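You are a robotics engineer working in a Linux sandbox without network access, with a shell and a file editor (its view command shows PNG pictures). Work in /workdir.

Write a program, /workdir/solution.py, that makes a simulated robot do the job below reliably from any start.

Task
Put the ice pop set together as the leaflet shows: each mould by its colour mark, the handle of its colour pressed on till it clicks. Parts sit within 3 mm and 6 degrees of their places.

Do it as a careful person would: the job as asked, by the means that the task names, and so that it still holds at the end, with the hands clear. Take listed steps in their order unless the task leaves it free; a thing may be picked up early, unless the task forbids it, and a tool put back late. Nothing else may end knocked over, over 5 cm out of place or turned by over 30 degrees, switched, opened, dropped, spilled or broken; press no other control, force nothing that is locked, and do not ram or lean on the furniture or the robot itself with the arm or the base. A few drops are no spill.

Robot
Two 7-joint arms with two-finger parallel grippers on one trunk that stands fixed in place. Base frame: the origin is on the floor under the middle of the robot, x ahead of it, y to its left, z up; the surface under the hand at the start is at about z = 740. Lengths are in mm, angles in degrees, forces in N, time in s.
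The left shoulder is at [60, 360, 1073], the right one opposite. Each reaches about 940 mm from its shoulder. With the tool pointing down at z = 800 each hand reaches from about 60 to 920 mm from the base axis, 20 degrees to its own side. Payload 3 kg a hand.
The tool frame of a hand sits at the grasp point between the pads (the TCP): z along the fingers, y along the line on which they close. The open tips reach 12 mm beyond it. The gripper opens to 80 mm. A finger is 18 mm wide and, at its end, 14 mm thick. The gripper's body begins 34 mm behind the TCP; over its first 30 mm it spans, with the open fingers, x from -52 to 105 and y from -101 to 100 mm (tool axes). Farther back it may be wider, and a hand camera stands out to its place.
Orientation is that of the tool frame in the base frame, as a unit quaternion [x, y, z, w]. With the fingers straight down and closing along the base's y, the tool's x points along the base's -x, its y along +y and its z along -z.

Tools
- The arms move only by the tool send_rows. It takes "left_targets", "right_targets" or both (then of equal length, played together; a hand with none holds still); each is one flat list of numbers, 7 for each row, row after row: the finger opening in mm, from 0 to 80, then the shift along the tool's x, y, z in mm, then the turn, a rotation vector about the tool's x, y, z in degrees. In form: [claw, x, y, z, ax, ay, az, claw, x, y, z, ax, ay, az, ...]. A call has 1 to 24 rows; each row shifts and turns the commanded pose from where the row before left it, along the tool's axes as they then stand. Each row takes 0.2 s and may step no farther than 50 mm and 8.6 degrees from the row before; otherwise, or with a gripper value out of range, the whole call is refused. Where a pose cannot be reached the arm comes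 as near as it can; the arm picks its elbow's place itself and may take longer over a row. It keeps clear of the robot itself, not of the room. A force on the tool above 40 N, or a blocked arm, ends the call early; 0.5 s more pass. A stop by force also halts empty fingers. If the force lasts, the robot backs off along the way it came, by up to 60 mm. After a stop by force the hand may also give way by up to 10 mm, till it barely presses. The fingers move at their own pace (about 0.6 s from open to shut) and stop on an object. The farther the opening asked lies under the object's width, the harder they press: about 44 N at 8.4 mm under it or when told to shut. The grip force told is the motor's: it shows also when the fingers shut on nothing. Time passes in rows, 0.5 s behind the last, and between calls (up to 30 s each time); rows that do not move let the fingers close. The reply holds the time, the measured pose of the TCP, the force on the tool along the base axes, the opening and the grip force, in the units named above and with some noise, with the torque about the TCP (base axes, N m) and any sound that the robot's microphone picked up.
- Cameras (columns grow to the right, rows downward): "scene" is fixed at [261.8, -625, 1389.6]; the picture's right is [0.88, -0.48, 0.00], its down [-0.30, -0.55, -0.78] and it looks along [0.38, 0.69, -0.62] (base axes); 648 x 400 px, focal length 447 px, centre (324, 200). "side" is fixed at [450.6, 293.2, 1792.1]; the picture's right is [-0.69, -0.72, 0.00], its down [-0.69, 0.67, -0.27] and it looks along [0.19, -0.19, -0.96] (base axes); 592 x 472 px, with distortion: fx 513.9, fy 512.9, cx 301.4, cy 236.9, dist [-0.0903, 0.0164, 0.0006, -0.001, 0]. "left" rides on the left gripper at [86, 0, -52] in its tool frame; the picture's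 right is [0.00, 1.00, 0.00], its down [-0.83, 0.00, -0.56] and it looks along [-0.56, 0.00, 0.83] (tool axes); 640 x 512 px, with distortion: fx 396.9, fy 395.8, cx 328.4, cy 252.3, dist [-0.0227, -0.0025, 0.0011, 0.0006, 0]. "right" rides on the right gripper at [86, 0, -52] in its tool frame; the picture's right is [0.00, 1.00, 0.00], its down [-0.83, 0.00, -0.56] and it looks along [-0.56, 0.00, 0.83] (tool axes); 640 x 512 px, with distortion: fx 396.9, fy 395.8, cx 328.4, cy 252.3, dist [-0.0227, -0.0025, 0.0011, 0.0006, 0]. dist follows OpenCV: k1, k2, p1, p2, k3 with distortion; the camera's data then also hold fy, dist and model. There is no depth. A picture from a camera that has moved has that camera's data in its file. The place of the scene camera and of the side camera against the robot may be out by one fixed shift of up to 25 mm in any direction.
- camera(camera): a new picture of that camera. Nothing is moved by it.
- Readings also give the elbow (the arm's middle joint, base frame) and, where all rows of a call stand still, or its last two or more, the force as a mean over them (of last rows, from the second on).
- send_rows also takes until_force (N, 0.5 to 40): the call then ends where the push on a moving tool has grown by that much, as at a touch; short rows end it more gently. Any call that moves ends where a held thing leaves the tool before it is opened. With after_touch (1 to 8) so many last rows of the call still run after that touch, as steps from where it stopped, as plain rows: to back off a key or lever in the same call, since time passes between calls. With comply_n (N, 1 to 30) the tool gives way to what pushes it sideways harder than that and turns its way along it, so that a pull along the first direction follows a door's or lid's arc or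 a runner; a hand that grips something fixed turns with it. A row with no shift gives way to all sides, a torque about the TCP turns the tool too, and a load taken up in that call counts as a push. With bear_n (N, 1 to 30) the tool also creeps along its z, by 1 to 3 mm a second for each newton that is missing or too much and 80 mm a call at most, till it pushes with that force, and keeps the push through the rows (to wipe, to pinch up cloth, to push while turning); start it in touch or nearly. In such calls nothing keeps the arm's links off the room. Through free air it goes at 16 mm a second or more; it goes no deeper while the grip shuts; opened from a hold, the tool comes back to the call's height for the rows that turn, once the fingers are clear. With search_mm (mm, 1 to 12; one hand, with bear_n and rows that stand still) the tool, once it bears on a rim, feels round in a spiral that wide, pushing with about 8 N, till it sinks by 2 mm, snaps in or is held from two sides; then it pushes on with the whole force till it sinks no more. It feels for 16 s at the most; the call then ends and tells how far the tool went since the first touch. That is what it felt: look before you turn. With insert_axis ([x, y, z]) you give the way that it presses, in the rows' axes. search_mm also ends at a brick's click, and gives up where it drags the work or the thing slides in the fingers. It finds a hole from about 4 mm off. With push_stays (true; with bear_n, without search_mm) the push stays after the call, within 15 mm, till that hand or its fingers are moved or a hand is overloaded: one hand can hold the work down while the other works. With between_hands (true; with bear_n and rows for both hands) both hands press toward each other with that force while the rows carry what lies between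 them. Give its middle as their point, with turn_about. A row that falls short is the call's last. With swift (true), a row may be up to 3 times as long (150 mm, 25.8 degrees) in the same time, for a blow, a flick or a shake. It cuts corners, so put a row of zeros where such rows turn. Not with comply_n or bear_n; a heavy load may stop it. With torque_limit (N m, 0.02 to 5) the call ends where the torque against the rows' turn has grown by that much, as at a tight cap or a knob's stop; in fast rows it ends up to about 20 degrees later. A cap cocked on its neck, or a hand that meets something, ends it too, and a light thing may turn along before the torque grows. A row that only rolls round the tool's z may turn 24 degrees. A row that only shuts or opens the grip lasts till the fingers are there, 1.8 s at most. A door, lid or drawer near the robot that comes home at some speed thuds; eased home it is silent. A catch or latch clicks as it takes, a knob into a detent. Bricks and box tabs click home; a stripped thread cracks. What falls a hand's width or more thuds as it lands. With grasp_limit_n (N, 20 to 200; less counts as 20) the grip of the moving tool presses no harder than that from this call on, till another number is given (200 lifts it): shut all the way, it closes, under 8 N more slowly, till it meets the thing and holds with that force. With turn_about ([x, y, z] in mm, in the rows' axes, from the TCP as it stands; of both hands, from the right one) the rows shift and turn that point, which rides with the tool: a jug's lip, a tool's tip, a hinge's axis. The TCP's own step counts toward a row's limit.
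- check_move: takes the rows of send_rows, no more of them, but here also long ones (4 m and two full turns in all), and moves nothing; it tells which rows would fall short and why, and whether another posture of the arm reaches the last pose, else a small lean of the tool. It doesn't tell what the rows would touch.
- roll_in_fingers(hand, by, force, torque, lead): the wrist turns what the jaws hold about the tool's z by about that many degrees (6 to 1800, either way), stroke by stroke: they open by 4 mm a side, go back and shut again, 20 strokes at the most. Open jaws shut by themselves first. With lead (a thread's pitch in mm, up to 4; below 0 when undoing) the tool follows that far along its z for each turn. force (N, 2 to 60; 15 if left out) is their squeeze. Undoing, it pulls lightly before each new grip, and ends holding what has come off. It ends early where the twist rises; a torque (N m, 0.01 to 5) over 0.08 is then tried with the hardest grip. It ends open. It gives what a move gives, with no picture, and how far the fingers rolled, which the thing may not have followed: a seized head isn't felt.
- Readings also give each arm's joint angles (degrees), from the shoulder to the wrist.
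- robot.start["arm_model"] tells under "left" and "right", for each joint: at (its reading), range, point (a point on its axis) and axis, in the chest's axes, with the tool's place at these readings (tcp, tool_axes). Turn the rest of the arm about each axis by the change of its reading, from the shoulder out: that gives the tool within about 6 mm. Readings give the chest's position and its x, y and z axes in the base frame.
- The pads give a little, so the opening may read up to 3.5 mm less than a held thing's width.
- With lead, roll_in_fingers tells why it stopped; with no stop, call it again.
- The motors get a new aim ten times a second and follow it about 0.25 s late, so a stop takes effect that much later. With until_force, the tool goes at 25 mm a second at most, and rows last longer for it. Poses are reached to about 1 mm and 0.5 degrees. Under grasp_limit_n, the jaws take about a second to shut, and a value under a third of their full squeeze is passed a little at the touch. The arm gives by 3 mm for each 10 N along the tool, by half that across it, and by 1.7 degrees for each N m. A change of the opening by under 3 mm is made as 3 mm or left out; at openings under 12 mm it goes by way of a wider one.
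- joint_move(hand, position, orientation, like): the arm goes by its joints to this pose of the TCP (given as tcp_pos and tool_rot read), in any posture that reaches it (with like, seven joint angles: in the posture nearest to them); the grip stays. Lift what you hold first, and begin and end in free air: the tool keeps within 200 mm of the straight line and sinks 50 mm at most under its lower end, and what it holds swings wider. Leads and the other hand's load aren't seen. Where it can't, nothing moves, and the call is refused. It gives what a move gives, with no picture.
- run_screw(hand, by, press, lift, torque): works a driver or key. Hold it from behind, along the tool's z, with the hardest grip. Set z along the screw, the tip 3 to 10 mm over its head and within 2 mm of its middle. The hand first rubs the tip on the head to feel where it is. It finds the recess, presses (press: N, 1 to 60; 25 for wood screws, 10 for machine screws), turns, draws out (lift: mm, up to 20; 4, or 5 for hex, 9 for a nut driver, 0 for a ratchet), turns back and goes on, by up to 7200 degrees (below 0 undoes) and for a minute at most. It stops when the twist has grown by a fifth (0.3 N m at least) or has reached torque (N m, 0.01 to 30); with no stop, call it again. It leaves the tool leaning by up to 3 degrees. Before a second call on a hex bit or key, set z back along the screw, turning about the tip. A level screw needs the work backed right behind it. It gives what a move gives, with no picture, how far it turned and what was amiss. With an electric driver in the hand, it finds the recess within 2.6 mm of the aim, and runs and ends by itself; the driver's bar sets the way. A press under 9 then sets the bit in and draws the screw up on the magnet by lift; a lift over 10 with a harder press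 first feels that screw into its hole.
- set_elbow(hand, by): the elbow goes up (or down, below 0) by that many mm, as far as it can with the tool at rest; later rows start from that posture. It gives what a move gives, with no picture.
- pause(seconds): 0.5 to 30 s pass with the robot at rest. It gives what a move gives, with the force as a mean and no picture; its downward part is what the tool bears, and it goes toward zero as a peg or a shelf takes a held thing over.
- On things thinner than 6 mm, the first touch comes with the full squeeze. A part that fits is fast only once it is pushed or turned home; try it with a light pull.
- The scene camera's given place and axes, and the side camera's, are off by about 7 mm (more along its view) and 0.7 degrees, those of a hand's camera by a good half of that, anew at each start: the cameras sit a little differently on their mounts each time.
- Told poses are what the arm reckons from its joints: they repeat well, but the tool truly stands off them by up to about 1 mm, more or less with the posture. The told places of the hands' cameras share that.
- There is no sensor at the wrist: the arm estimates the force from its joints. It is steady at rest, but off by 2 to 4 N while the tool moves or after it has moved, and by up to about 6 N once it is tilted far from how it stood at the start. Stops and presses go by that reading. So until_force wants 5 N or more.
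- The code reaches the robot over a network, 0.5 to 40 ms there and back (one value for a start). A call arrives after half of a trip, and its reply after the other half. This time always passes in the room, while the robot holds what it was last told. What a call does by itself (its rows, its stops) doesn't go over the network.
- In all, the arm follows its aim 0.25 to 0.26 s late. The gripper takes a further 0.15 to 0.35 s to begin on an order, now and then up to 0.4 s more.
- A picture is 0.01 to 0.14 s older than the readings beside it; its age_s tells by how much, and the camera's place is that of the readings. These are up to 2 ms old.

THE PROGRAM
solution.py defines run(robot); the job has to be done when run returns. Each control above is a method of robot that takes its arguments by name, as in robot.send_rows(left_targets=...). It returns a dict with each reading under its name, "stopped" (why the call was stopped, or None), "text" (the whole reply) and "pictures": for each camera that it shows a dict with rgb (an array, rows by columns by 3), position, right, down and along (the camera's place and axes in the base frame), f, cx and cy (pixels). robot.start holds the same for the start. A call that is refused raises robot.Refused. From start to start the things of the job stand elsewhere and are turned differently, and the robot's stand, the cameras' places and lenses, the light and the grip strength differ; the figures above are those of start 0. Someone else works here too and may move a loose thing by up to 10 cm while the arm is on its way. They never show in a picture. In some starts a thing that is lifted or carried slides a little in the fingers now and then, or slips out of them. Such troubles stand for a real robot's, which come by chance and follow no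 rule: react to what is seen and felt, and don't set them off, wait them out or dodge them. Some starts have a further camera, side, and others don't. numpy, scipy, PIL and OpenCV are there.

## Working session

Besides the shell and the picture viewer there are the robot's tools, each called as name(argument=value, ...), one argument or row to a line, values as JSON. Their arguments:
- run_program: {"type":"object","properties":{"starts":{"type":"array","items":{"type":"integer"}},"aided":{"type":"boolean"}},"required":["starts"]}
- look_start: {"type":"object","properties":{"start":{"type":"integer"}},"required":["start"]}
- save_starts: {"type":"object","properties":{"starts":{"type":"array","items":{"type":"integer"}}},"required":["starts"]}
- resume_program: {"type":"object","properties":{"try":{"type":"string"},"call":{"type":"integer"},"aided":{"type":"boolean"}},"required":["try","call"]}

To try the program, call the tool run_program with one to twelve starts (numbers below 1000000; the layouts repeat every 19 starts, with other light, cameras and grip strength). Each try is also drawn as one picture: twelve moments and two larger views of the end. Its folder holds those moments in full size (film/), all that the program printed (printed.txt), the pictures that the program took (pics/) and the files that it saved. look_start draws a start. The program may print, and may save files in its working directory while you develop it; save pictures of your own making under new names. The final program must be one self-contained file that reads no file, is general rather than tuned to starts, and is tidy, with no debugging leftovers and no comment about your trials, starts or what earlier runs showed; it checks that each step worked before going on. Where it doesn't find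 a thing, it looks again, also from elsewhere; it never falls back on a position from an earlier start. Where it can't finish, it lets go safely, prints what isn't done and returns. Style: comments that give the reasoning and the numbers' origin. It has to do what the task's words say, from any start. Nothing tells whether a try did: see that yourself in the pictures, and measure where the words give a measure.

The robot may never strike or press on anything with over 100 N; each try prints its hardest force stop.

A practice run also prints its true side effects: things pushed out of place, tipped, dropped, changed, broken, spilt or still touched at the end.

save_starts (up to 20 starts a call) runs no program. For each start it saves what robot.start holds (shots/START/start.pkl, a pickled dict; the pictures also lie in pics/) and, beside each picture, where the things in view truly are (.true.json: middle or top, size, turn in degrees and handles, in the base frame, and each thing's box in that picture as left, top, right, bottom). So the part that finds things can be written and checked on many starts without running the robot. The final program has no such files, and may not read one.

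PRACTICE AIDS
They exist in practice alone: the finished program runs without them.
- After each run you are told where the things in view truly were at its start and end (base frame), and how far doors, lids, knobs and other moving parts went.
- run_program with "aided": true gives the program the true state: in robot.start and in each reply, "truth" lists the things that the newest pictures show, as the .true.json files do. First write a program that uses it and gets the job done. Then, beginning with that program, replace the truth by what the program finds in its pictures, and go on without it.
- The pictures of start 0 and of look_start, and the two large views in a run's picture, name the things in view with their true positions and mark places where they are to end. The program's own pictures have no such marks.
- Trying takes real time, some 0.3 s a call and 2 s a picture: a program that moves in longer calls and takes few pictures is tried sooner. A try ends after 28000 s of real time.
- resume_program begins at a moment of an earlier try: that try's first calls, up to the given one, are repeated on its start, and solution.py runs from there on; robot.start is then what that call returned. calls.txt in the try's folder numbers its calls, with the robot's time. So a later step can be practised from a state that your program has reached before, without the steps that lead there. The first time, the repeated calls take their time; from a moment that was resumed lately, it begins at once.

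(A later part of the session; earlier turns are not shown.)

```bash
cd /workdir; cat src/h_*.py; cat dev/debug.py
```

```text
# ---------------------------------------------------------------------------------------------
# The job
# ---------------------------------------------------------------------------------------------

# From 340 mm a hand camera covers about 500 x 400 mm, so these spots cover the table with overlap.
SWEEP = np.array([[x, y, TABLE + 30] for x in (730, 480) for y in (50, -250, 350, -420, 560)], float)
# A handle clicks on at about 20 N. The harder second push stays under the arm's limit of 40 N.
PUSHES = (27., 34.)


class Job:
    def __init__(self, robot):
        readings, self.world = dict(robot.start), World()
        self.hands = self.left, self.right = [Hand(robot, readings, self.world, side) for side in ('left', 'right')]
        self.left.other, self.right.other = self.right, self.left

    # Looking ---------------------------------------------------------------------------------

    def look_at(self, points, distance, earlier=(), hands=None, roll=False):
        """Take a picture of the points with the hand that does it best, an empty one if it can."""
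        plans = [plan for hand in hands or self.hands for plan in plan_looks(hand, np.atleast_2d(points), distance, earlier, roll)]
        for _, hand, tool, posture in sorted(plans, key=lambda plan: plan[0]):
            hand.other.park()
            if hand.route(posture):
                hand.travel(tool, posture, opening=80)
                return hand.photo()
        raise Trouble('no camera gets there')

    def learn_stand(self, hand):
        """Find the stand with this hand's camera, and from three views of it that camera's mount."""
        world = self.world
        for spot in SWEEP if world.stand is None else [world.stand[:3, 3] + [0, 0, STAND_HEIGHT], *SWEEP]:
            try:
                views = [self.look_at(spot, 380, hands=[hand])]
            except Trouble:
                continue
            stand, share = world.fit_stand(views, spot_stand(views))
            if share < .5:
                continue
            for distance in (290, 310):
                views.append(self.look_at(moved(stand, MARKS), distance, views, [hand], roll=True))
            sights = [Sight(view, 'any', view.robot) for view in views]
            stand = calibrate(hand.camera, world.fit_stand(views, stand)[0], sights)
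            holes = read_marks(stand, sights)
            if holes and world.fit_stand(views, stand)[1] > .7:
                world.stand, world.holes = stand, holes
                return
        raise Trouble('the stand was not found')

    def learn_drainer(self):
        """Find the drainer, and look at it from the front and from its far end, where handles may hide."""
        world, views = self.world, []
        for spot in SWEEP[[1, 6, 3, 8, 1, 0]]:
            views.append(self.look_at(spot, 360, views[-3:], [self.right]))
            rough, share = world.fit_drainer(views, spot_drainer(world.views, world.stand))
            if len(views) < 2 or share < .4:
                continue
            if world.unseen:
                world.drainer = rough
            for offset in ([-80, 0, 15], [0, -125, 15]):
                views.append(self.look_at(rough[:3, 3] + offset, 280, views[-3:], [self.right]))
            guesses = rough, spot_drainer(world.views, world.stand)
            drainer, share = max((world.fit_drainer(views, guess) for guess in guesses), key=lambda fit: fit[1])
            if share > .5:
                world.drainer = drainer
                return
        raise Trouble('the drainer was not found')

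    def survey(self):
        """Learn the cameras, the fixtures and the parts. The first picture of each camera is of the stand."""
        world = self.world
        self.learn_stand(self.left)
        views = []
        for _ in range(2):
            views.append(self.look_at(SWEEP[2] + [-40, 50, 0], 350, views, [self.left]))
        self.learn_stand(self.right)
        self.learn_drainer()
        world.leaflet = spot_leaflet(world.views, world.fixtures())
        for part in world.parts:
            part.near = SWEEP[2 if part.shape is MOULD else 1]
            clue = world.locate(part)
            part.near = part.near if clue is None else clue
        for part in world.parts:
            if part.pose is None:
                self.find(part)
        world.lay_tray()
        world.unseen = []

    def find(self, part, thorough=True):
        """Look for a part: where it was last, then wherever a picture hints at it, then all over the table."""
        world, views = self.world, []
        clue = world.locate(part)
        start = part.near if clue is None else clue
        start = np.r_[start[:2], min(start[2], TABLE + 60)]
        spots = [start] * 3 + thorough * 2 * list(SWEEP[np.argsort(norm(SWEEP - start, axis=1))])
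        clues = []
        while spots and (part.pose is None or part.doubted):
            spot = spots.pop(0)
            if part.pose is not None and norm(spot - part.pose[:3, 3]) < 30:
                points = moved(part.pose, part.shape.points[:30])
            else:
                points = spot
            try:
                views.append(self.look_at(points, 300 if len(views) < 3 else 340, views[-3:]))
            except Trouble:
                continue
            clue = world.locate(part)
            if clue is not None and all(norm(clue - other) > 30 for other in clues):
                clues.append(clue)
                spots[:0] = [clue] * 2
        if part.doubted:
            part.pose, part.doubted, part.done = None, False, False

    def follow_stand(self):
        """Find the stand anew with what is seated in it. It is taken to have turned by less than 90 degrees."""
        world, views = self.world, []
        for _ in range(4):
            views.append(self.look_at(moved(world.stand, MARKS), 380, views))
            if len(views) > 1:
                spotted = spot_stand(views) @ np.array([turn(), turn(z=180)])
                guesses = world.stand, spotted[apart(world.stand, spotted)[1].argmin()]
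                stand, share = max((world.fit_stand(views, guess) for guess in guesses), key=lambda fit: fit[1])
                if share > .6:
                    return world.set_stand(stand)
        raise Trouble('the stand was not found again')

    def look_again(self):
        """Clear up every doubt with new pictures before an arm goes near anything. A part that is
        not where it was may have gone along with its rack, or may have pushed it."""
        world = self.world
        doubted = [part for part in world.parts if part.doubted]
        if doubted:
            world.views = []
        if world.stand_doubted or any(part.done for part in doubted):
            world.stand_doubted = False
            self.follow_stand()
        if any(part.shape is HANDLE and not part.done for part in doubted):
            self.learn_drainer()
        for part in world.parts:
            if part.doubted:
                self.find(part, thorough=False)

    def measure_grasp(self, hand, views, slack):
        """Find how the held part sits between the pads. Returns whether it was seen clearly."""
        part, tool = hand.part, hand.pose
        sights = [self.world.sight(view, part, slack) for view in views]
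        # The pads keep it centred and square; it can slide along them and swing about their line.
        guesses = [tool @ twist([x, 0, z, 0, swing, 0]) @ inv(hand.grasp) for x, z, swing in (
            (0, 0, 0), (0, 6, 0), (6, 0, 0), (-6, 0, 0), (0, -6, 0), (0, 0, 15), (0, 0, -15), (0, 0, 35), (0, 0, -35))]
        pose, score = best_fit(part.shape, guesses, sights, reach=18, spread=(6, 1.5, 6, 4, 12, 4), pivot=tool)
        if score < FAIR_FIT:
            found = best_fit(part.shape, coarse_poses(part.shape, hand.part_pose[:3, 3], sights), sights, reach=15)
            pose, score = max((pose, score), found, key=lambda fit: fit[1])
        if score > FAIR_FIT:
            hand.grasp = inv(pose) @ tool
            for view in views:
                view.loads = [(part, pose)]
        return score > FAIR_FIT

    def check_grasp(self, hand):
        """One view tells the swing badly, so it changes the grasp only if the part is not as expected."""
        view = hand.photo()
        sight = self.world.sight(view, hand.part, slack=1.5)
        if best_fit(hand.part.shape, [hand.part_pose], [sight], reach=14, spread=[.3] * 6)[1] < FAIR_FIT:
            self.measure_grasp(hand, [view], slack=.5)

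    # Handling --------------------------------------------------------------------------------

    def grip(self, hand, tool, width):
        """Go in from the standoff and shut the jaws; back out again unless they meet the expected width."""
        start, opening = hand.aim, hand.order
        if hand.creep(tool):
            hand.jaws(0)
            # The pads give by up to 3.5 mm, and a part gripped askew reads a little wider.
            if max(1.2, width - 4.5) < hand.opening < width + 5:
                return True
            hand.jaws(opening)
        hand.line(start)
        return False

    def pick(self, part):
        world = self.world
        plan = plan_pick(self.hands, part)
        if plan is None:
            raise DeadEnd(f'no hand finds a way to take the {part}')
        hand = plan.hand
        part.failures.append(('pick', hand, plan.grasp))
        hand.other.park()
        hand.travel(part.pose @ plan.grasp @ shift(z=-STANDOFF), plan.posture, plan.opening)
        view = hand.photo()
        pose, score = best_fit(part.shape, [part.pose], [world.sight(view, part, slack=.5)], reach=14, spread=(2, 2, 1.5, 2, 2, 2),
                               pivot=shift(*part.pose[:3, 3]))
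        part.doubted = score < FAIR_FIT or change(pose, part.pose) > 8
        if any(other.doubted for other in world.parts):
            if not part.doubted:
                part.failures.pop()
            raise Trouble(f'things are not where they were near the {part}')
        part.pose = pose
        # The closer look may have moved the grasp toward the table: stay back by as much as it takes.
        tools = pose @ plan.grasp @ twist(np.outer(-np.arange(4.), [0, 0, 1, 0, 0, 0]))
        room = swept(tools, gripper(plan.width, plan.opening), pick_obstacles(hand, part), BACKWARDS)
        if room.max() < -.5:
            raise Trouble(f'there is too little room round the {part}')
        back = np.minimum(room, 2).argmax()
        gripped = self.grip(hand, tools[back], plan.width)
        world.forget(part, pose[:3, 3])
        if not gripped:
            part.pose, part.doubted = pose, True
            raise Trouble(f'the {hand.side} hand missed the {part}')
        hand.part, hand.grasp, part.clicked = part, plan.square @ shift(z=-back), False
        tool = hand.aim
        for way in plan.way_out:
            hand.line(way @ tool, step=10)
        part.failures.pop()
        self.check_grasp(hand)

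    def hand_over(self, giver, meeting):
        taker, part, take = giver.other, giver.part, meeting.take
        part.failures.append(('take', taker, take.pose))
        taker.park()
        giver.travel(meeting.pose @ giver.grasp, meeting.holding)
        taker.travel(meeting.pose @ take.pose @ shift(z=-STANDOFF), meeting.coming, take.width + PLAY)
        giver.check_hold()
        views = [giver.photo(), taker.photo()]
        # The taker's own view says best where the part is for its fingers.
        views[1].firmness = np.eye(3) * 10
        if not self.measure_grasp(giver, views, slack=1.5):
            raise Trouble(f'the {part} is not seen clearly in the {giver.side} hand')
        pose = giver.part_pose
        room = swept((pose @ take.pose)[None], gripper(take.width, take.width + PLAY), giver.pose @ gripper(giver.opening), BACKWARDS)
        if room[0] < 1 or change(pose, meeting.pose) > 25:
            raise Trouble(f'the {part} has slid in the {giver.side} hand')
        taker.line(pose @ take.pose @ shift(z=-40))
        if not self.grip(taker, pose @ take.pose, take.width):
            raise Trouble(f'the {taker.side} hand missed the {part}')
        taker.part, taker.grasp, giver.part = part, take.pose, None
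        giver.jaws(giver.opening + PLAY)
        giver.line(giver.aim @ shift(z=-STANDOFF))
        taker.check_hold()
        part.failures.pop()
        self.check_grasp(taker)

    def press(self, hand, tool):
        """Push the handle down on its mould until it is heard to click; the push is taken off after."""
        hand.snapped = False
        # At 8 mm above its seat the plug is about to enter the mould.
        for push in PUSHES if hand.creep(shift(z=8) @ tool) else ():
            if not hand.snapped:
                # The arm gives about 0.55 mm for each N. Short rows keep the stop from coming late.
                hand.line(shift(z=-22) @ tool, step=1.3, until_force=push)
                hand.line(hand.pose)
        return hand.snapped

    def line_up(self, hand, release):
        """Over the stand, measure stand and held part in the same pictures, so that the errors of
        the arms drop out. Returns the hands that look on."""
        world, onlookers = self.world, [hand]
        watch = plan_watch(hand, world.stand @ release @ hand.grasp)
        if watch:
            hand.other.travel(*watch, opening=80)
            hand.check_hold()
            onlookers.append(hand.other)
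        views = [onlooker.photo() for onlooker in onlookers]
        stand, share = world.fit_stand(views, world.stand, anchor=True)
        world.stand_doubted = share < .5
        if world.stand_doubted or any(part.doubted for part in world.parts):
            raise Trouble('things are not where they were at the stand')
        world.set_stand(stand)
        if watch and not self.measure_grasp(hand, views, slack=1.5):
            raise Trouble(f'the {hand.part} is not seen clearly in the {hand.side} hand')
        return onlookers

    def place(self, hand, release, posture):
        world, part = self.world, hand.part
        shape = part.shape
        part.failures.append(('place', hand, hand.grasp))
        hand.other.park()
        above = shift(z=shape.hover - (release[2, 3] - STAND_HEIGHT - shape.seat))
        hand.travel(above @ world.stand @ release @ hand.grasp, posture)
        planned = hand.part_pose
        onlookers = self.line_up(hand, release)
        tool = world.stand @ release @ hand.grasp
        room = swept(tool[None], gripper(hand.opening, hand.opening + RELEASE), world.boxes(), UPWARDS)[0]
        if room < .5 or change(planned, hand.part_pose) > 15:
            part.failures.pop()
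            raise Trouble(f'the {part} has slid in the {hand.side} hand')
        hover = above @ tool
        hand.line(hover)
        if shape is MOULD:
            # From 40 mm above its seat it is through the stand's top, and a touch does not matter.
            placed = hand.creep(tool) or hand.part_pose[2, 3] - world.seat(part)[2, 3] < 40
        else:
            placed = part.clicked = self.press(hand, tool)
        if not placed:
            hand.line(hover)
            raise Trouble(f'the {part} did not go home')
        hand.part = None
        world.forget(part, world.seat(part)[:3, 3])
        part.pose = world.seat(part)
        hand.jaws(hand.opening + RELEASE)
        hand.line(hover)
        hand.jaws(80)
        sights = [world.sight(onlooker.photo(), part) for onlooker in onlookers]
        pose, score = best_fit(shape, [part.pose], sights, spread=(2, 2, 6, 3, 3, 3))
        if score > FAIR_FIT:
            world.rest(part, pose)
        if not part.done:
            part.doubted = True
            raise Trouble(f'the {part} is not seen in its place')

    def put_down(self, hand):
        """Lay the held part on a free place of the table."""
        tool, posture = plan_put_down(hand)
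        hand.other.park()
        hand.travel(shift(z=80) @ tool, posture)
        hand.creep(tool)
        self.world.forget(hand.part, hand.part_pose[:3, 3])
        hand.part = None
        hand.jaws(hand.opening + PLAY)
        hand.line(shift(z=80) @ tool)

    # The whole -------------------------------------------------------------------------------

    def step(self, part):
        """Do the next thing that brings the part nearer to its place."""
        for hand in self.hands:
            hand.check_hold()
        self.look_again()
        hand = next((hand for hand in self.hands if hand.part), None)
        if hand and hand.part is not part:
            self.put_down(hand)
        elif hand:
            (cost,), (release,), (posture,) = plan_placing(hand, part, hand.grasp[None], np.array([hand.opening]))
            meeting = plan_hand_over(hand, cost) if cost > 1.5 else None
            if meeting:
                self.hand_over(hand, meeting)
            elif np.isfinite(cost):
                self.place(hand, release, posture)
            else:
                self.put_down(hand)
        elif part.pose is None:
            self.find(part)
            if part.pose is None:
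                raise DeadEnd(f'the {part} was not found')
        elif not part.done:
            self.pick(part)

    def attempt(self, action, *arguments):
        """Run an action and tell of its trouble. Returns whether it is worth going on."""
        try:
            action(*arguments)
        except Trouble as trouble:
            print(f'Trouble: {trouble}.')
            return not isinstance(trouble, DeadEnd)
        return True

    def install(self, part):
        # Without trouble a part takes up to four steps; the rest leaves room for several slips.
        for _ in range(24):
            if (part.done and not part.doubted) or not self.attempt(self.step, part):
                return

    def review(self):
        """Look at the stand from two sides; what is not seen in its place is sought again."""
        views = []
        for _ in range(2):
            views.append(self.look_at(self.world.stand[:3, 3] + [0, 0, 100], 330, views))
        self.look_again()

    def withdraw(self, hand):
        hand.check_hold()
        if hand.part:
            self.put_down(hand)
        hand.park()

    def work(self):
        """Go through the parts in the leaflet's order, and again for those that are not in place."""
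        world = self.world
        for _ in range(3):
            if world.unseen:
                self.attempt(self.survey)
            if not world.unseen:
                for part in world.parts:
                    mould = world.parts[COLOURS.index(part.colour)]
                    if part is mould or mould.done:
                        self.install(part)
                self.attempt(self.review)
            # A second go clears the hands that met trouble on the first.
            for hand in self.hands * 2:
                self.attempt(self.withdraw, hand)
            if all(part.done for part in world.parts):
                return


def run(robot):
    job = Job(robot)
    job.work()
    missing = [str(part) for part in job.world.parts if not part.done]
    print('Not in place: ' + ', '.join(missing) + '.' if missing else 'All moulds are in and all handles clicked on.')


# ======================= development only =======================
import pickle,time,traceback
np.set_printoptions(suppress=True,precision=1,linewidth=220)
LOG=open('log.txt','w');REC=[];STATE={'clock':0,'n':0,'truth':{},'t0':time.time()}
def log(*a): print('[%4d %6.1f %4.0f]'%(STATE['n'],STATE['clock'],time.time()-STATE['t0']),*a,file=LOG,flush=True)
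def _desc(g,w=0): return 'w%.0f p%s lean%.0f'%(w,g[:3,3].round(0),np.degrees(np.arccos(np.clip(-g[2,2],-1,1))))
def _err(part,pose):
    t=STATE['truth'].get(f'{part.colour} ice pop {part.shape.name}')
    if t is None or pose is None: return ''
    return 'TRUE-err %s tilt %.0f/%d'%(pose[:3,3]-t['centre'],np.degrees(np.arccos(np.clip(pose[2,2],-1,1))),t['tilt'])
class _Spy:
    def __init__(s,r): s.r=r;s.start=r.start;s.Refused=r.Refused;s.note(r.start)
    def note(s,o):
        for t in o.get('truth') or []:
            STATE.setdefault('first',{}).setdefault(t['name'],t)
            old=STATE['truth'].get(t['name']);STATE['truth'][t['name']]=t
            if old and 'pop mould' not in t['name'] and 'pop handle' not in t['name'] and norm(np.subtract(old['centre'],t['centre']))>1.5: log('TRUE-moved',t['name'],old['centre'],t['centre'],old['yaw'],t['yaw'])
    def __getattr__(s,n):
        def f(**a):
            STATE['n']+=1
            try: o=getattr(s.r,n)(**a)
            except s.r.Refused as e: REC.append((n,str(e)));log('REFUSED',n,e);raise
            STATE['clock']=o.get('clock',STATE['clock']);s.note(o)
            REC.append((n,{k:({c:{x:y for x,y in p.items() if x!='rgb'} for c,p in v.items()} if k=='pictures' else v) for k,v in o.items()}))
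            heard=[l for l in o['text'].splitlines() if 'heard' in l]
            if o['stopped'] or heard: log('   ..',n,[k for k in a if 'targets' in k] or a.get('hand'),'stopped:',(o['stopped'] or '')[:75],heard,o.get('left_contact_force'),o.get('right_contact_force'))
            return o
        return f
def _wrap(cls,name,before=None,after=None):
    f=getattr(cls,name) if cls else globals()[name]
    def g(*a,**k):
        try: before and before(*a,**k)
        except Exception as e: log('WRAP Error',name,e)
        r=f(*a,**k)
        try: after and after(r,*a,**k)
        except Exception as e: log('WRAP Error',name,e)
        return r
    setattr(cls,name,g) if cls else globals().__setitem__(name,g)
_print=print
def print(*a,**k):
    if 'file' not in k: log('PRINT',*a)
    if 'file' in k or not str(a[0]).startswith('Trouble'): _print(*a,**k)
_wrap(None,'best_fit',after=lambda r,sh,g,s,**k: (STATE.__setitem__('fit',r),log('      fit',sh.name,'views',len(s),'score %.2f'%r[1],'moved %.1f'%change(r[0],g[0]) if r[0] is not None else '')))
_wrap(World,'rest',after=lambda r,w,p,T: log('   rest',p,T[:3,3],'done' if p.done else '',_err(p,T),'off seat %s'%untwist(inv(w.seat(p))@T) if norm(w.seat(p)[:3,3]-T[:3,3])<30 else ''))
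_wrap(World,'add',before=lambda w,v: STATE.__setitem__('d',[p for p in w.parts if p.doubted]),after=lambda r,w,v: [log('   DOUBT',p,_err(p,p.pose)) for p in w.parts if p.doubted and p not in STATE['d']])
_wrap(Job,'follow_stand',before=lambda j: log('FOLLOW_STAND'))
_wrap(Job,'learn_drainer',before=lambda j: log('LEARN_DRAINER'))
_wrap(Hand,'route',before=lambda h,g: STATE.__setitem__('rt',time.process_time()),after=lambda r,h,g: (r is None or time.process_time()-STATE['rt']>2.5) and log('      ROUTE',h.side,r and len(r),'%.1f s'%(time.process_time()-STATE['rt'])))
_wrap(World,'fit_stand',after=lambda r,w,v,s,**k: log('      stand share %.2f'%r[1],untwist(inv(s)@r[0]),'TRUE-err %s'%(r[0][:2,3]-STATE['truth']['ice pop stand']['centre'][:2]) if 'ice pop stand' in STATE['truth'] else ''))
_wrap(World,'fit_drainer',after=lambda r,w,v,s: log('      drainer share %.2f'%r[1],r[0][:2,3]))
_wrap(None,'calibrate',after=lambda r,c,*a: log('   camera error',c.error.round(2).tolist()))
_wrap(None,'plan_pick',after=lambda r,h,p: r and log('PICK',p,r.hand.side,_desc(r.square,r.width),'skew %.0f'%apart(r.square,r.grasp)[1],'cost %.1f'%r.cost,'out',r.way_out[0][:3,3]))
_wrap(Job,'hand_over',before=lambda j,g,m: log('HANDOVER',g.part,'to',g.other.side,_desc(m.take.pose,m.take.width),'at',m.pose[:3,3]))
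_wrap(Job,'place',before=lambda j,h,r,q: log('PLACE',h.part,h.side,_desc(h.grasp,h.opening),'gap %.0f'%(r[2,3]-70-h.part.shape.seat)))
_wrap(Job,'put_down',before=lambda j,h: log('PUTDOWN',h.part))
_wrap(Job,'find',before=lambda j,p,**k: log('FIND',p,p.near))
_wrap(Job,'grip',after=lambda r,j,h,t,w: log('   grip',r,'opening %.1f of %.0f'%(h.opening,w),'force',h.read('finger_force'),'at',untwist(inv(t)@h.pose),'F',h.read('contact_force')))
_wrap(Job,'press',after=lambda r,j,h,t: log('   press',r,untwist(inv(t)@h.pose)))
_wrap(Job,'measure_grasp',before=lambda j,h,*a,**k: STATE.__setitem__('g',h.grasp),after=lambda r,j,h,*a,**k: log('   grasp',r,h.side,'change',untwist(inv(h.grasp)@STATE['g']),_err(h.part,h.part_pose)))
_wrap(None,'plan_watch',after=lambda r,h,l: log('   watch',None if r is None else ((r[0]@HAND_CAMERA)[:3,3],(r[0]@HAND_CAMERA)[:3,2].round(2).tolist(),'along jaws %.2f'%((r[0]@HAND_CAMERA)[:3,2]@h.pose[:3,1]))))
_wrap(Job,'check_grasp',after=lambda r,j,h: log('   held',h.side,_err(h.part,h.part_pose)))
_wrap(Hand,'photo',after=lambda r,h: log('      photo',h.side))
_wrap(Hand,'travel',after=lambda r,h,T,q,*a,**k: (np.abs(h.joints-q).max()>8 or apart(h.pose,T)[0]>2) and log('      travel off',h.side,h.joints-q,untwist(inv(T)@h.pose)))
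_run=run
def run(robot):
    try: _run(_Spy(robot))
    except Exception: log(traceback.format_exc());_print(traceback.format_exc()[-600:])
    finally:
        log('END');pickle.dump(({k:v for k,v in robot.start.items() if k!='pictures'},REC),open('rec.pkl','wb'))
SNAP=[]
def _snap(view,h):
    import inspect
    w=h.world
    SNAP.append(dict(n=STATE['n'],side=h.side,error=h.camera.error.copy(),gains=h.camera.gains,robot=view.robot,tool=h.pose,opening=h.opening,
        why=[f.function for f in inspect.stack() if f.function in('pick','place','hand_over','find','survey','put_down','review')],
        loads=[(str(p),T) for p,T in view.loads],parts=[(str(p),p.pose,p.done) for p in w.parts],held=str(h.part),
        stand=w.stand,drainer=w.drainer,leaflet=w.leaflet,holes=w.holes,tray=w.tray,truth=dict(STATE['truth']),
        pic=REC[-1][1]['pictures'][h.side]))
_wrap(Hand,'photo',after=_snap)
_run2=run
def run(robot):
    try: _run2(robot)
    finally: pickle.dump(SNAP,open('snap.pkl','wb'))
```

```bash
cd /workdir; grep -n "^\[ *4[0-3][0-9] " runs/010_start116/log.txt | cut -c1-230 | head -70; cat dev/env.py; cat dev/replay.py; cat dev/s2.py
```

```text
270:[ 401  664.9 1025]    press True [ 0.5 -1.1  0.9 -0.2 -0.2 -0. ]
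271:[ 405  670.8 1029]       photo right
272:[ 406  670.8 1031]       photo left
273:[ 406  670.8 1031]       fit handle views 2 score 0.97 moved 2.5
274:[ 406  670.8 1031]    rest blue handle [635.5 124.5 829.4] done TRUE-err [ 0.5 -0.5  0.4] tilt 0/0 off seat [-1.5 -1.1  0.1  0.1  0.4  0.8]
275:[ 406  670.8 1036] PICK green handle right w10 p[-27.   4.   8.] lean90 skew 16 cost 3.9 out [ 0.  0. 55.]
276:[ 414  683.0 1043]       photo right
277:[ 414  683.0 1043]       fit handle views 1 score 0.96 moved 1.3
278:[ 416  686.9 1045]    grip True opening 9.2 of 10 force 25.0 at [ 0.4 -0.3  0.3  0.1  0.1 -0.1] F [-1.1 -2.5 -0.2]
279:[ 417  689.0 1046] TRUE-moved handle drainer [682.0, -229.0, 773.0] [679.0, -230.0, 785.0] -99.0 -100.0
280:[ 418  690.8 1048] TRUE-moved handle drainer [679.0, -230.0, 785.0] [666.0, -229.0, 803.0] -100.0 -102.0
281:[ 419  690.8 1049]       photo right
282:[ 419  690.8 1049]       fit handle views 1 score 0.94 moved 1.3
283:[ 419  690.8 1049]    held right TRUE-err [ 0.5 -0.7 -1.2] tilt 94/93
284:[ 419  690.8 1052] HANDOVER green handle to left w8 p[ 0.  0. 37.] lean0 at [ 460. -130.  860.]
285:[ 420  695.9 1056] TRUE-moved handle drainer [666.0, -229.0, 803.0] [668.0, -238.0, 773.0] -102.0 -94.0
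286:[ 427  706.0 1066]       photo right
287:[ 428  706.0 1067]       photo left
288:[ 428  706.0 1067]       fit handle views 2 score 0.95 moved 6.6
289:[ 428  706.0 1067]    grasp True right change [-3.   1.  -1.7 -1.4  4.3  0. ] TRUE-err [ 1.3 -0.8  0.5] tilt 32/32
290:[ 428  706.0 1067] PRINT Trouble: the green handle has slid in the right hand.
291:[ 428  706.0 1079] HANDOVER green handle to left w3 p[  0.   0. -40.] lean150 at [ 530. -130.  860.]
292:[ 438  723.6 1094]       travel off left [ 0.2  0.4 -1.6 -1.4 -9.7  0.4  8.5] [-0.1  0.1  0.4  0.  -0.1  0.1]
293:[ 439  723.6 1095]       photo right
import pickle,time,glob,json,sys
exec(''.join(open(f).read() for f in sorted(glob.glob('src/[a-z]_*.py'))))
np.set_printoptions(suppress=True,precision=1,linewidth=180)
def load_survey(f):
    d=pickle.load(open(f,'rb'));cams={s:Camera() for s in('left','right')};V=[]
    for v in d['views']:
        p=dict(v['pic']);p['rgb']=cv2.imdecode(p['rgb'],1);s=v['cam'];rd=v['read']
        tool=frame(Rotation.from_quat(rd[s+'_tool_rot']).as_matrix().T,rd[s+'_tcp_pos'])
        w=View(p,cams[s],tool@gripper(rd[s+"_gripper_width"])[:6]);w.tag=v['tag'];w.side=s;w.tool=tool;V.append(w)
    return V,cams,{k.replace('ice pop ',''):t for k,t in d['truth'].items()},d['start']
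def overlay(view,items,s=1):
    im=cv2.resize(view.rgb[...,::-1],None,fx=s,fy=s,interpolation=cv2.INTER_CUBIC)
    for pcs,T in items:
        for p in pcs:
            if moved(inv(view.pose)@T,p)[:,2].min()<20: continue
            uv=(view.project(moved(T,p))+.5)*s-.5
            cv2.polylines(im,[cv2.convexHull((uv.clip(-3000,3000)*8).astype(np.int32))],True,(255,255,255),1,cv2.LINE_AA,3)
    return im
def bx(B): return [moved(b,CUBE) for b in B]
def grid(ims,cols):
    ims=list(ims)
    while len(ims)%cols: ims.append(np.zeros_like(ims[0]))
    return np.vstack([np.hstack(ims[k:k+cols]) for k in range(0,len(ims),cols)])
def yawof(T): return np.degrees(np.arctan2(T[1,0],T[0,0]))
import os
class Snap:
    def __init__(s,run):
        s.d=pickle.load(open(f'runs/{run}/snap.pkl','rb'))
        s.pics=sorted([f for f in glob.glob(f'runs/{run}/pics/*.png') if not os.path.basename(f).startswith('000')],key=lambda f:int(os.path.basename(f).split('_')[0]))
        s.by={e['n']:k for k,e in enumerate(s.d)}
        s.err={e['side']:e['error'] for e in s.d}
    def get(s,n):
        k=s.by[n];e=s.d[k];w=World();w.unseen=[]
        for a in('stand','drainer','leaflet','holes','tray'): setattr(w,a,e[a])
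        P={str(p):p for p in w.parts}
        for name,T,done in e['parts']: P[name].pose,P[name].done=T,done
        c=Camera();c.error=s.err[e['side']];c.gains=e['gains']
        v=View(dict(e['pic'],rgb=cv2.imread(s.pics[k])[...,::-1].copy()),c,e['robot'],[(P[a],T) for a,T in e['loads']]);v.number=0
        v.tool=e['tool'];v.e=e;v.truth={k.replace('ice pop ',''):t for k,t in e['truth'].items()}
        return w,v,P
def show(w,v,extra=(),s=1,crop=None):
    im=overlay(v,[(p.shape.pieces,T) for p,T in w.places(v)]*(not extra)+list(extra),s)
    cv2.putText(im,str(v.e['n']),(5,20),0,.7,(0,255,255),2)
    return im
import sys,pickle,os,cv2,json
run_dir=os.path.abspath(sys.argv[1]);code=open(sys.argv[2]).read()
start,rec=pickle.load(open(run_dir+'/rec.pkl','rb'))
os.makedirs('/tmp/replay'+os.path.basename(run_dir),exist_ok=True);os.chdir('/tmp/replay'+os.path.basename(run_dir))
import glob
PICS=sorted([f for f in glob.glob(run_dir+'/pics/*.png') if not os.path.basename(f).startswith('000')],key=lambda f:int(os.path.basename(f).split('_')[0]))
LENIENT=len(sys.argv)>3
class Refused(Exception): pass
class R:
    def __init__(s): s.start=start;s.Refused=Refused;s.k=0
    def __getattr__(s,n):
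        def f(**a):
            if LENIENT:
                if n=='camera':
                    while rec[s.k][0]!='camera': s.k+=1
                elif n=='joint_move':
                    while rec[s.k][0]=='send_rows': s.k+=1
                if rec[s.k][0]!=n: return dict(rec[s.k-1][1],stopped=None)
                if n=='send_rows' and len(next(v for k,v in a.items() if 'targets' in k))>7:
                    o,p=rec[s.k][1],rec[s.k-1][1]
                    if rec[s.k+1][0]==n and all(abs(x-y)<.7 for h in('left','right') for x,y in zip(o[h+'_tcp_pos'],p[h+'_tcp_pos'])): s.k+=1
            name,o=rec[s.k];s.k+=1
            assert name==n,(s.k,name,n)
            if isinstance(o,str): raise Refused(o)
            o=dict(o)
            if n=='camera':
                c=a['camera'];o['pictures']={c:dict(o['pictures'][c],rgb=cv2.imread(PICS.pop(0))[...,::-1].copy())}
            return o
        return f
g={};exec(compile(code,'sol','exec'),g);g['run'](R())
LENIENT or os.system(f'cp snap.pkl {run_dir}/')
exec(open('dev/env.py').read())
for run in sys.argv[1:]:
    print(run)
    start,rec=pickle.load(open(f'runs/{run}/rec.pkl','rb'));S=Snap(run)
    last={};inhand={}
    for e in S.d:
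        o=rec[e['n']-1][1];held=[a for a,T in e['loads']]
        for t in o.get('truth') or []:
            name=t['name'].replace('ice pop ','');c=np.array(t['centre'])
            if name==e['held']:
                loc=moved(inv(e['tool']),c[None])[0];key=(name,e['side'])
                if key in inhand and e['n']-inhand[key][1]<16 and norm(loc-inhand[key][0])>1.5: print('  slide',e['n'],name,e['side'],loc-inhand[key][0],e['why'][:1],'since',inhand[key][1])
                inhand[key]=(loc,e['n'])
            if name in held: last.pop(name,None);continue
            if name in last and norm(c-last[name][0])>2: print('  moved',last[name][1],e['n'],name,c-last[name][0],t['yaw']-last[name][2])
            last[name]=(c,e['n'],t['yaw'])
```

```bash
cd /workdir; grep -h "PICK.*handle" runs/010_start*/log.txt | cut -c18-200 | head -90; grep -n "^\[ *\(29\|30\|31\)[0-9] " runs/010_start112/log.txt | cut -c1-230 | head -40
```

```text
] PICK yellow handle left w8 p[ 0.  0. 37.] lean15 skew 0 cost 0.9 out [ 0.  0. 55.]
] PICK orange handle right w12 p[  0.   5. -43.] lean120 skew 8 cost 2.6 out [ -9.2 -13.6  52.5]
] PICK red handle right w8 p[ 0.  0. 37.] lean15 skew 0 cost 0.8 out [ 0.  0. 55.]
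] PICK purple handle left w23 p[ 0. 10. 35.] lean90 skew 0 cost 3.6 out [-5.1 14.5 52.8]
] PICK blue handle right w8 p[ 0.  0. 37.] lean0 skew 0 cost 0.8 out [-0.2  0.3 55. ]
] PICK green handle right w8 p[ 0.  0. 37.] lean0 skew 0 cost 0.8 out [ 0.   0.1 55. ]
] PICK yellow handle right w8 p[ 0.  0. 37.] lean0 skew 0 cost 0.7 out [-0.2  0.4 55. ]
] PICK orange handle right w8 p[ 0.  0. 37.] lean0 skew 0 cost 0.6 out [ 0.1  0.2 55. ]
] PICK red handle right w8 p[ 0.  0. 37.] lean15 skew 0 cost 0.8 out [ 0.  0. 55.]
] PICK purple handle right w8 p[ 0.  0. 37.] lean0 skew 0 cost 0.3 out [ 0. 25.  5.]
] PICK blue handle right w8 p[ 0.  0. 37.] lean0 skew 0 cost 0.7 out [-0.3  0.5 55. ]
] PICK green handle right w12 p[  0.   0. -40.] lean120 skew 0 cost 1.9 out [-42.2 -31.8  15.3]
] PICK yellow handle right w8 p[ 0.  0. 37.] lean0 skew 0 cost 0.7 out [ 0.  0. 55.]
] PICK orange handle right w12 p[  0.   0. -40.] lean120 skew 0 cost 1.7 out [ 0.  0. 55.]
] PICK red handle right w8 p[ 0.  0. 37.] lean0 skew 0 cost 0.7 out [-0.5 -0.2 55. ]
] PICK purple handle right w23 p[ 0. 10. 35.] lean90 skew 0 cost 3.6 out [ 0.  0. 55.]
] PICK blue handle right w8 p[ 0.  0. 37.] lean0 skew 0 cost 0.7 out [-0.4  0.2 55. ]
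] PICK green handle right w8 p[ 0.  0. 37.] lean0 skew 0 cost 0.7 out [-0.   0.2 55. ]
] PICK yellow handle right w8 p[ 0.  0. 37.] lean0 skew 0 cost 0.8 out [ 0.  0. 55.]
] PICK orange handle right w12 p[  0.   4. -44.] lean135 skew 16 cost 3.1 out [ 0.  0. 55.]
] PICK red handle right w10 p[-27.   4.   8.] lean90 skew 16 cost 3.6 out [ 0.  0. 55.]
] PICK purple handle right w10 p[25. -6.  8.] lean90 skew 8 cost 4.1 out [-13.7   8.4  52.6]
] PICK blue handle right w8 p[ 0.  0. 37.] lean0 skew 0 cost 0.8 out [ 0.  0. 55.]
] PICK green handle left w10 p[23.  6.  8.] lean90 skew 0 cost 5.0 out [-15.8  10.9  51.6]
] PICK yellow handle right w8 p[ 0.  0. 37.] lean0 skew 0 cost 0.8 out [ 0.  0. 55.]
] PICK orange handle right w12 p[  0.   0. -40.] lean120 skew 0 cost 2.1 out [-21.7  12.5   5. ]
] PICK red handle right w8 p[ 0.  0. 37.] lean15 skew 0 cost 1.0 out [ 0.  0. 55.]
] PICK purple handle left w12 p[  0.   6. -12.] lean75 skew 0 cost 3.1 out [-52.  30.   5.]
] PICK blue handle right w8 p[ 0.  0. 37.] lean0 skew 0 cost 0.8 out [ 0.  0. 55.]
] PICK green handle right w8 p[ 0.  0. 37.] lean15 skew 0 cost 0.9 out [ 0.  0. 55.]
] PICK yellow handle right w8 p[ 0.  0. 37.] lean15 skew 0 cost 0.8 out [-0.4  0.4 55. ]
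] PICK orange handle right w23 p[ 0. 10. 35.] lean90 skew 0 cost 3.5 out [ 0.  0. 55.]
] PICK red handle right w8 p[ 0.  0. 37.] lean0 skew 0 cost 0.7 out [ 0.  0. 55.]
] PICK purple handle left w10 p[25.  6.  8.] lean90 skew 0 cost 4.0 out [-21.7 -12.5   5. ]
] PICK blue handle right w8 p[ 0.  0. 37.] lean15 skew 0 cost 0.9 out [-0.6  0.3 55. ]
] PICK green handle right w8 p[ 0.  0. 37.] lean0 skew 0 cost 0.7 out [-0.2  0.3 55. ]
] PICK yellow handle right w8 p[ 0.  0. 37.] lean0 skew 0 cost 0.8 out [-0.6  0.6 55. ]
] PICK orange handle right w12 p[  0.   5. -43.] lean120 skew 8 cost 2.2 out [ 0.  0. 55.]
] PICK red handle right w8 p[ 0.  0. 37.] lean0 skew 0 cost 0.8 out [ 0.  0. 55.]
] PICK purple handle right w10 p[23.  6.  8.] lean90 skew 0 cost 4.3 out [-21.7  12.5   5. ]
] PICK blue handle right w8 p[ 0.  0. 37.] lean0 skew 0 cost 0.8 out [-0.8  0.7 55. ]
] PICK green handle right w8 p[ 0.  0. 37.] lean15 skew 0 cost 0.9 out [-0.2 -0.  55. ]
] PICK yellow handle right w8 p[ 0.  0. 37.] lean0 skew 0 cost 0.7 out [-0.2  0.5 55. ]
] PICK orange handle right w8 p[ 0.  0. 37.] lean0 skew 0 cost 0.7 out [-0.2  0.4 55. ]
] PICK red handle right w8 p[ 0.  0. 37.] lean0 skew 0 cost 0.8 out [ 0.  0. 55.]
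] PICK purple handle right w10 p[-23.  -6.   8.] lean90 skew 8 cost 5.0 out [-25.   0.   5.]
] PICK blue handle right w8 p[ 0.  0. 37.] lean0 skew 0 cost 0.7 out [-0.5  0.6 55. ]
] PICK green handle right w10 p[-27.   4.   8.] lean90 skew 16 cost 3.9 out [ 0.  0. 55.]
] PICK yellow handle right w8 p[ 0.  0. 37.] lean0 skew 0 cost 0.8 out [-0.4  0.1 55. ]
] PICK orange handle right w8 p[ 0.  0. 37.] lean0 skew 0 cost 0.8 out [ 0.  0. 55.]
] PICK red handle right w12 p[  0.   6. -42.] lean105 skew 0 cost 2.1 out [ 0.  0. 55.]
] PICK purple handle right w12 p[  0.   0. -27.] lean120 skew 0 cost 1.9 out [-11.5  -0.2  53.8]
] PICK blue handle right w8 p[ 0.  0. 37.] lean0 skew 0 cost 0.8 out [ 0.  0. 55.]
] PICK green handle right w12 p[  0.   6. -14.] lean90 skew 16 cost 3.5 out [-21.7  12.5   5. ]
] PICK yellow handle right w8 p[ 0.  0. 37.] lean30 skew 0 cost 1.1 out [ 0.1  0.3 55. ]
] PICK orange handle right w12 p[ -0.  -5. -43.] lean120 skew 0 cost 2.5 out [-52. -30.   5.]
] PICK red handle right w12 p[ -0.  -6. -42.] lean105 skew 0 cost 2.2 out [ 1.2 -1.  55. ]
] PICK purple handle right w12 p[  0.   5. -43.] lean120 skew 0 cost 1.9 out [ 0.  0. 55.]
] PICK blue handle right w8 p[ 0.  0. 37.] lean15 skew 0 cost 0.8 out [ 0.1  0.3 55. ]
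] PICK green handle right w8 p[ 0.  0. 37.] lean0 skew 0 cost 0.7 out [ 0.2  0.1 55. ]
] PICK yellow handle right w8 p[ 0.  0. 37.] lean0 skew 0 cost 0.6 out [-0.2  0.6 55. ]
] PICK orange handle right w12 p[  0.   6. -12.] lean75 skew 16 cost 4.5 out [-25.   0.   5.]
] PICK red handle right w12 p[  0.   0. -40.] lean120 skew 0 cost 1.8 out [ 7.2 -9.7 53.7]
] PICK purple handle left w23 p[ 0. 10. 35.] lean90 skew 0 cost 4.2 out [-60.   0.   5.]
] PICK blue handle right w8 p[ 0.  0. 37.] lean15 skew 0 cost 0.8 out [-0.1  0.1 55. ]
] PICK green handle right w8 p[ 3.  0. 42.] lean30 skew 0 cost 1.4 out [ 0.2  0.3 55. ]
] PICK yellow handle right w8 p[ 0.  0. 37.] lean30 skew 0 cost 1.2 out [-0.   0.2 55. ]
] PICK orange handle right w12 p[  0.   0. -40.] lean135 skew 0 cost 2.0 out [-24.3  17.8  46. ]
] PICK red handle right w3 p[  0.   0. -14.] lean120 skew 0 cost 1.3 out [ 0.  0. 55.]
] PICK purple handle left w23 p[ -0. -10.  35.] lean90 skew 0 cost 3.4 out [ 0.  0. 55.]
] PICK blue handle right w8 p[ 0.  0. 37.] lean15 skew 0 cost 0.8 out [-0.2 -0.2 55. ]
] PICK green handle right w8 p[ 0.  0. 37.] lean0 skew 0 cost 0.7 out [ 0.1  0.1 55. ]
202:[ 292  502.7  847]    .. send_rows ['left_targets'] stopped: stopped in row 19 (left hand): the force on the tool changed by as much as  ['heard: snap'] [-0.2, 1.1, 2.1] [-0.7, -0.4, 0.1]
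203:[ 294  505.1  850]    press True [ 0.1  0.2 -1.1  0.1 -0.4 -0. ]
204:[ 298  510.6  855]       photo left
205:[ 299  510.6  856]       photo right
206:[ 299  510.6  856]       fit handle views 2 score 0.99 moved 1.5
207:[ 299  510.6  856]    rest orange handle [644.5  70.5 830.1] done TRUE-err [-0.5 -0.5  1.1] tilt 0/0 off seat [-0.   0.   0.9 -0.1 -0.  -0.9]
208:[ 299  510.6  860] PICK red handle right w10 p[-27.   4.   8.] lean90 skew 16 cost 3.6 out [ 0.  0. 55.]
209:[ 307  524.8  868]       photo right
210:[ 307  524.8  868]       fit handle views 1 score 0.96 moved 1.5
211:[ 309  529.1  871] TRUE-moved handle drainer [728.0, -193.0, 773.0] [728.0, -191.0, 773.0] -81.0 -81.0
212:[ 309  529.1  871]    grip True opening 9.0 of 10 force 31.7 at [ 0.   0.2 -1.  -0.3 -0.1 -0.1] F [-0.7 -1.8  0.7]
213:[ 310  531.2  873] TRUE-moved handle drainer [728.0, -191.0, 773.0] [727.0, -189.0, 773.0] -81.0 -81.0
214:[ 312  533.0  876]       photo right
215:[ 312  533.0  876]       fit handle views 1 score 0.94 moved 1.2
216:[ 312  533.0  876]    held right TRUE-err [-0.2 -1.1  1. ] tilt 95/94
217:[ 312  533.0  882] HANDOVER red handle to left w8 p[ 0.  0. 37.] lean0 at [ 530. -130.  860.]
```

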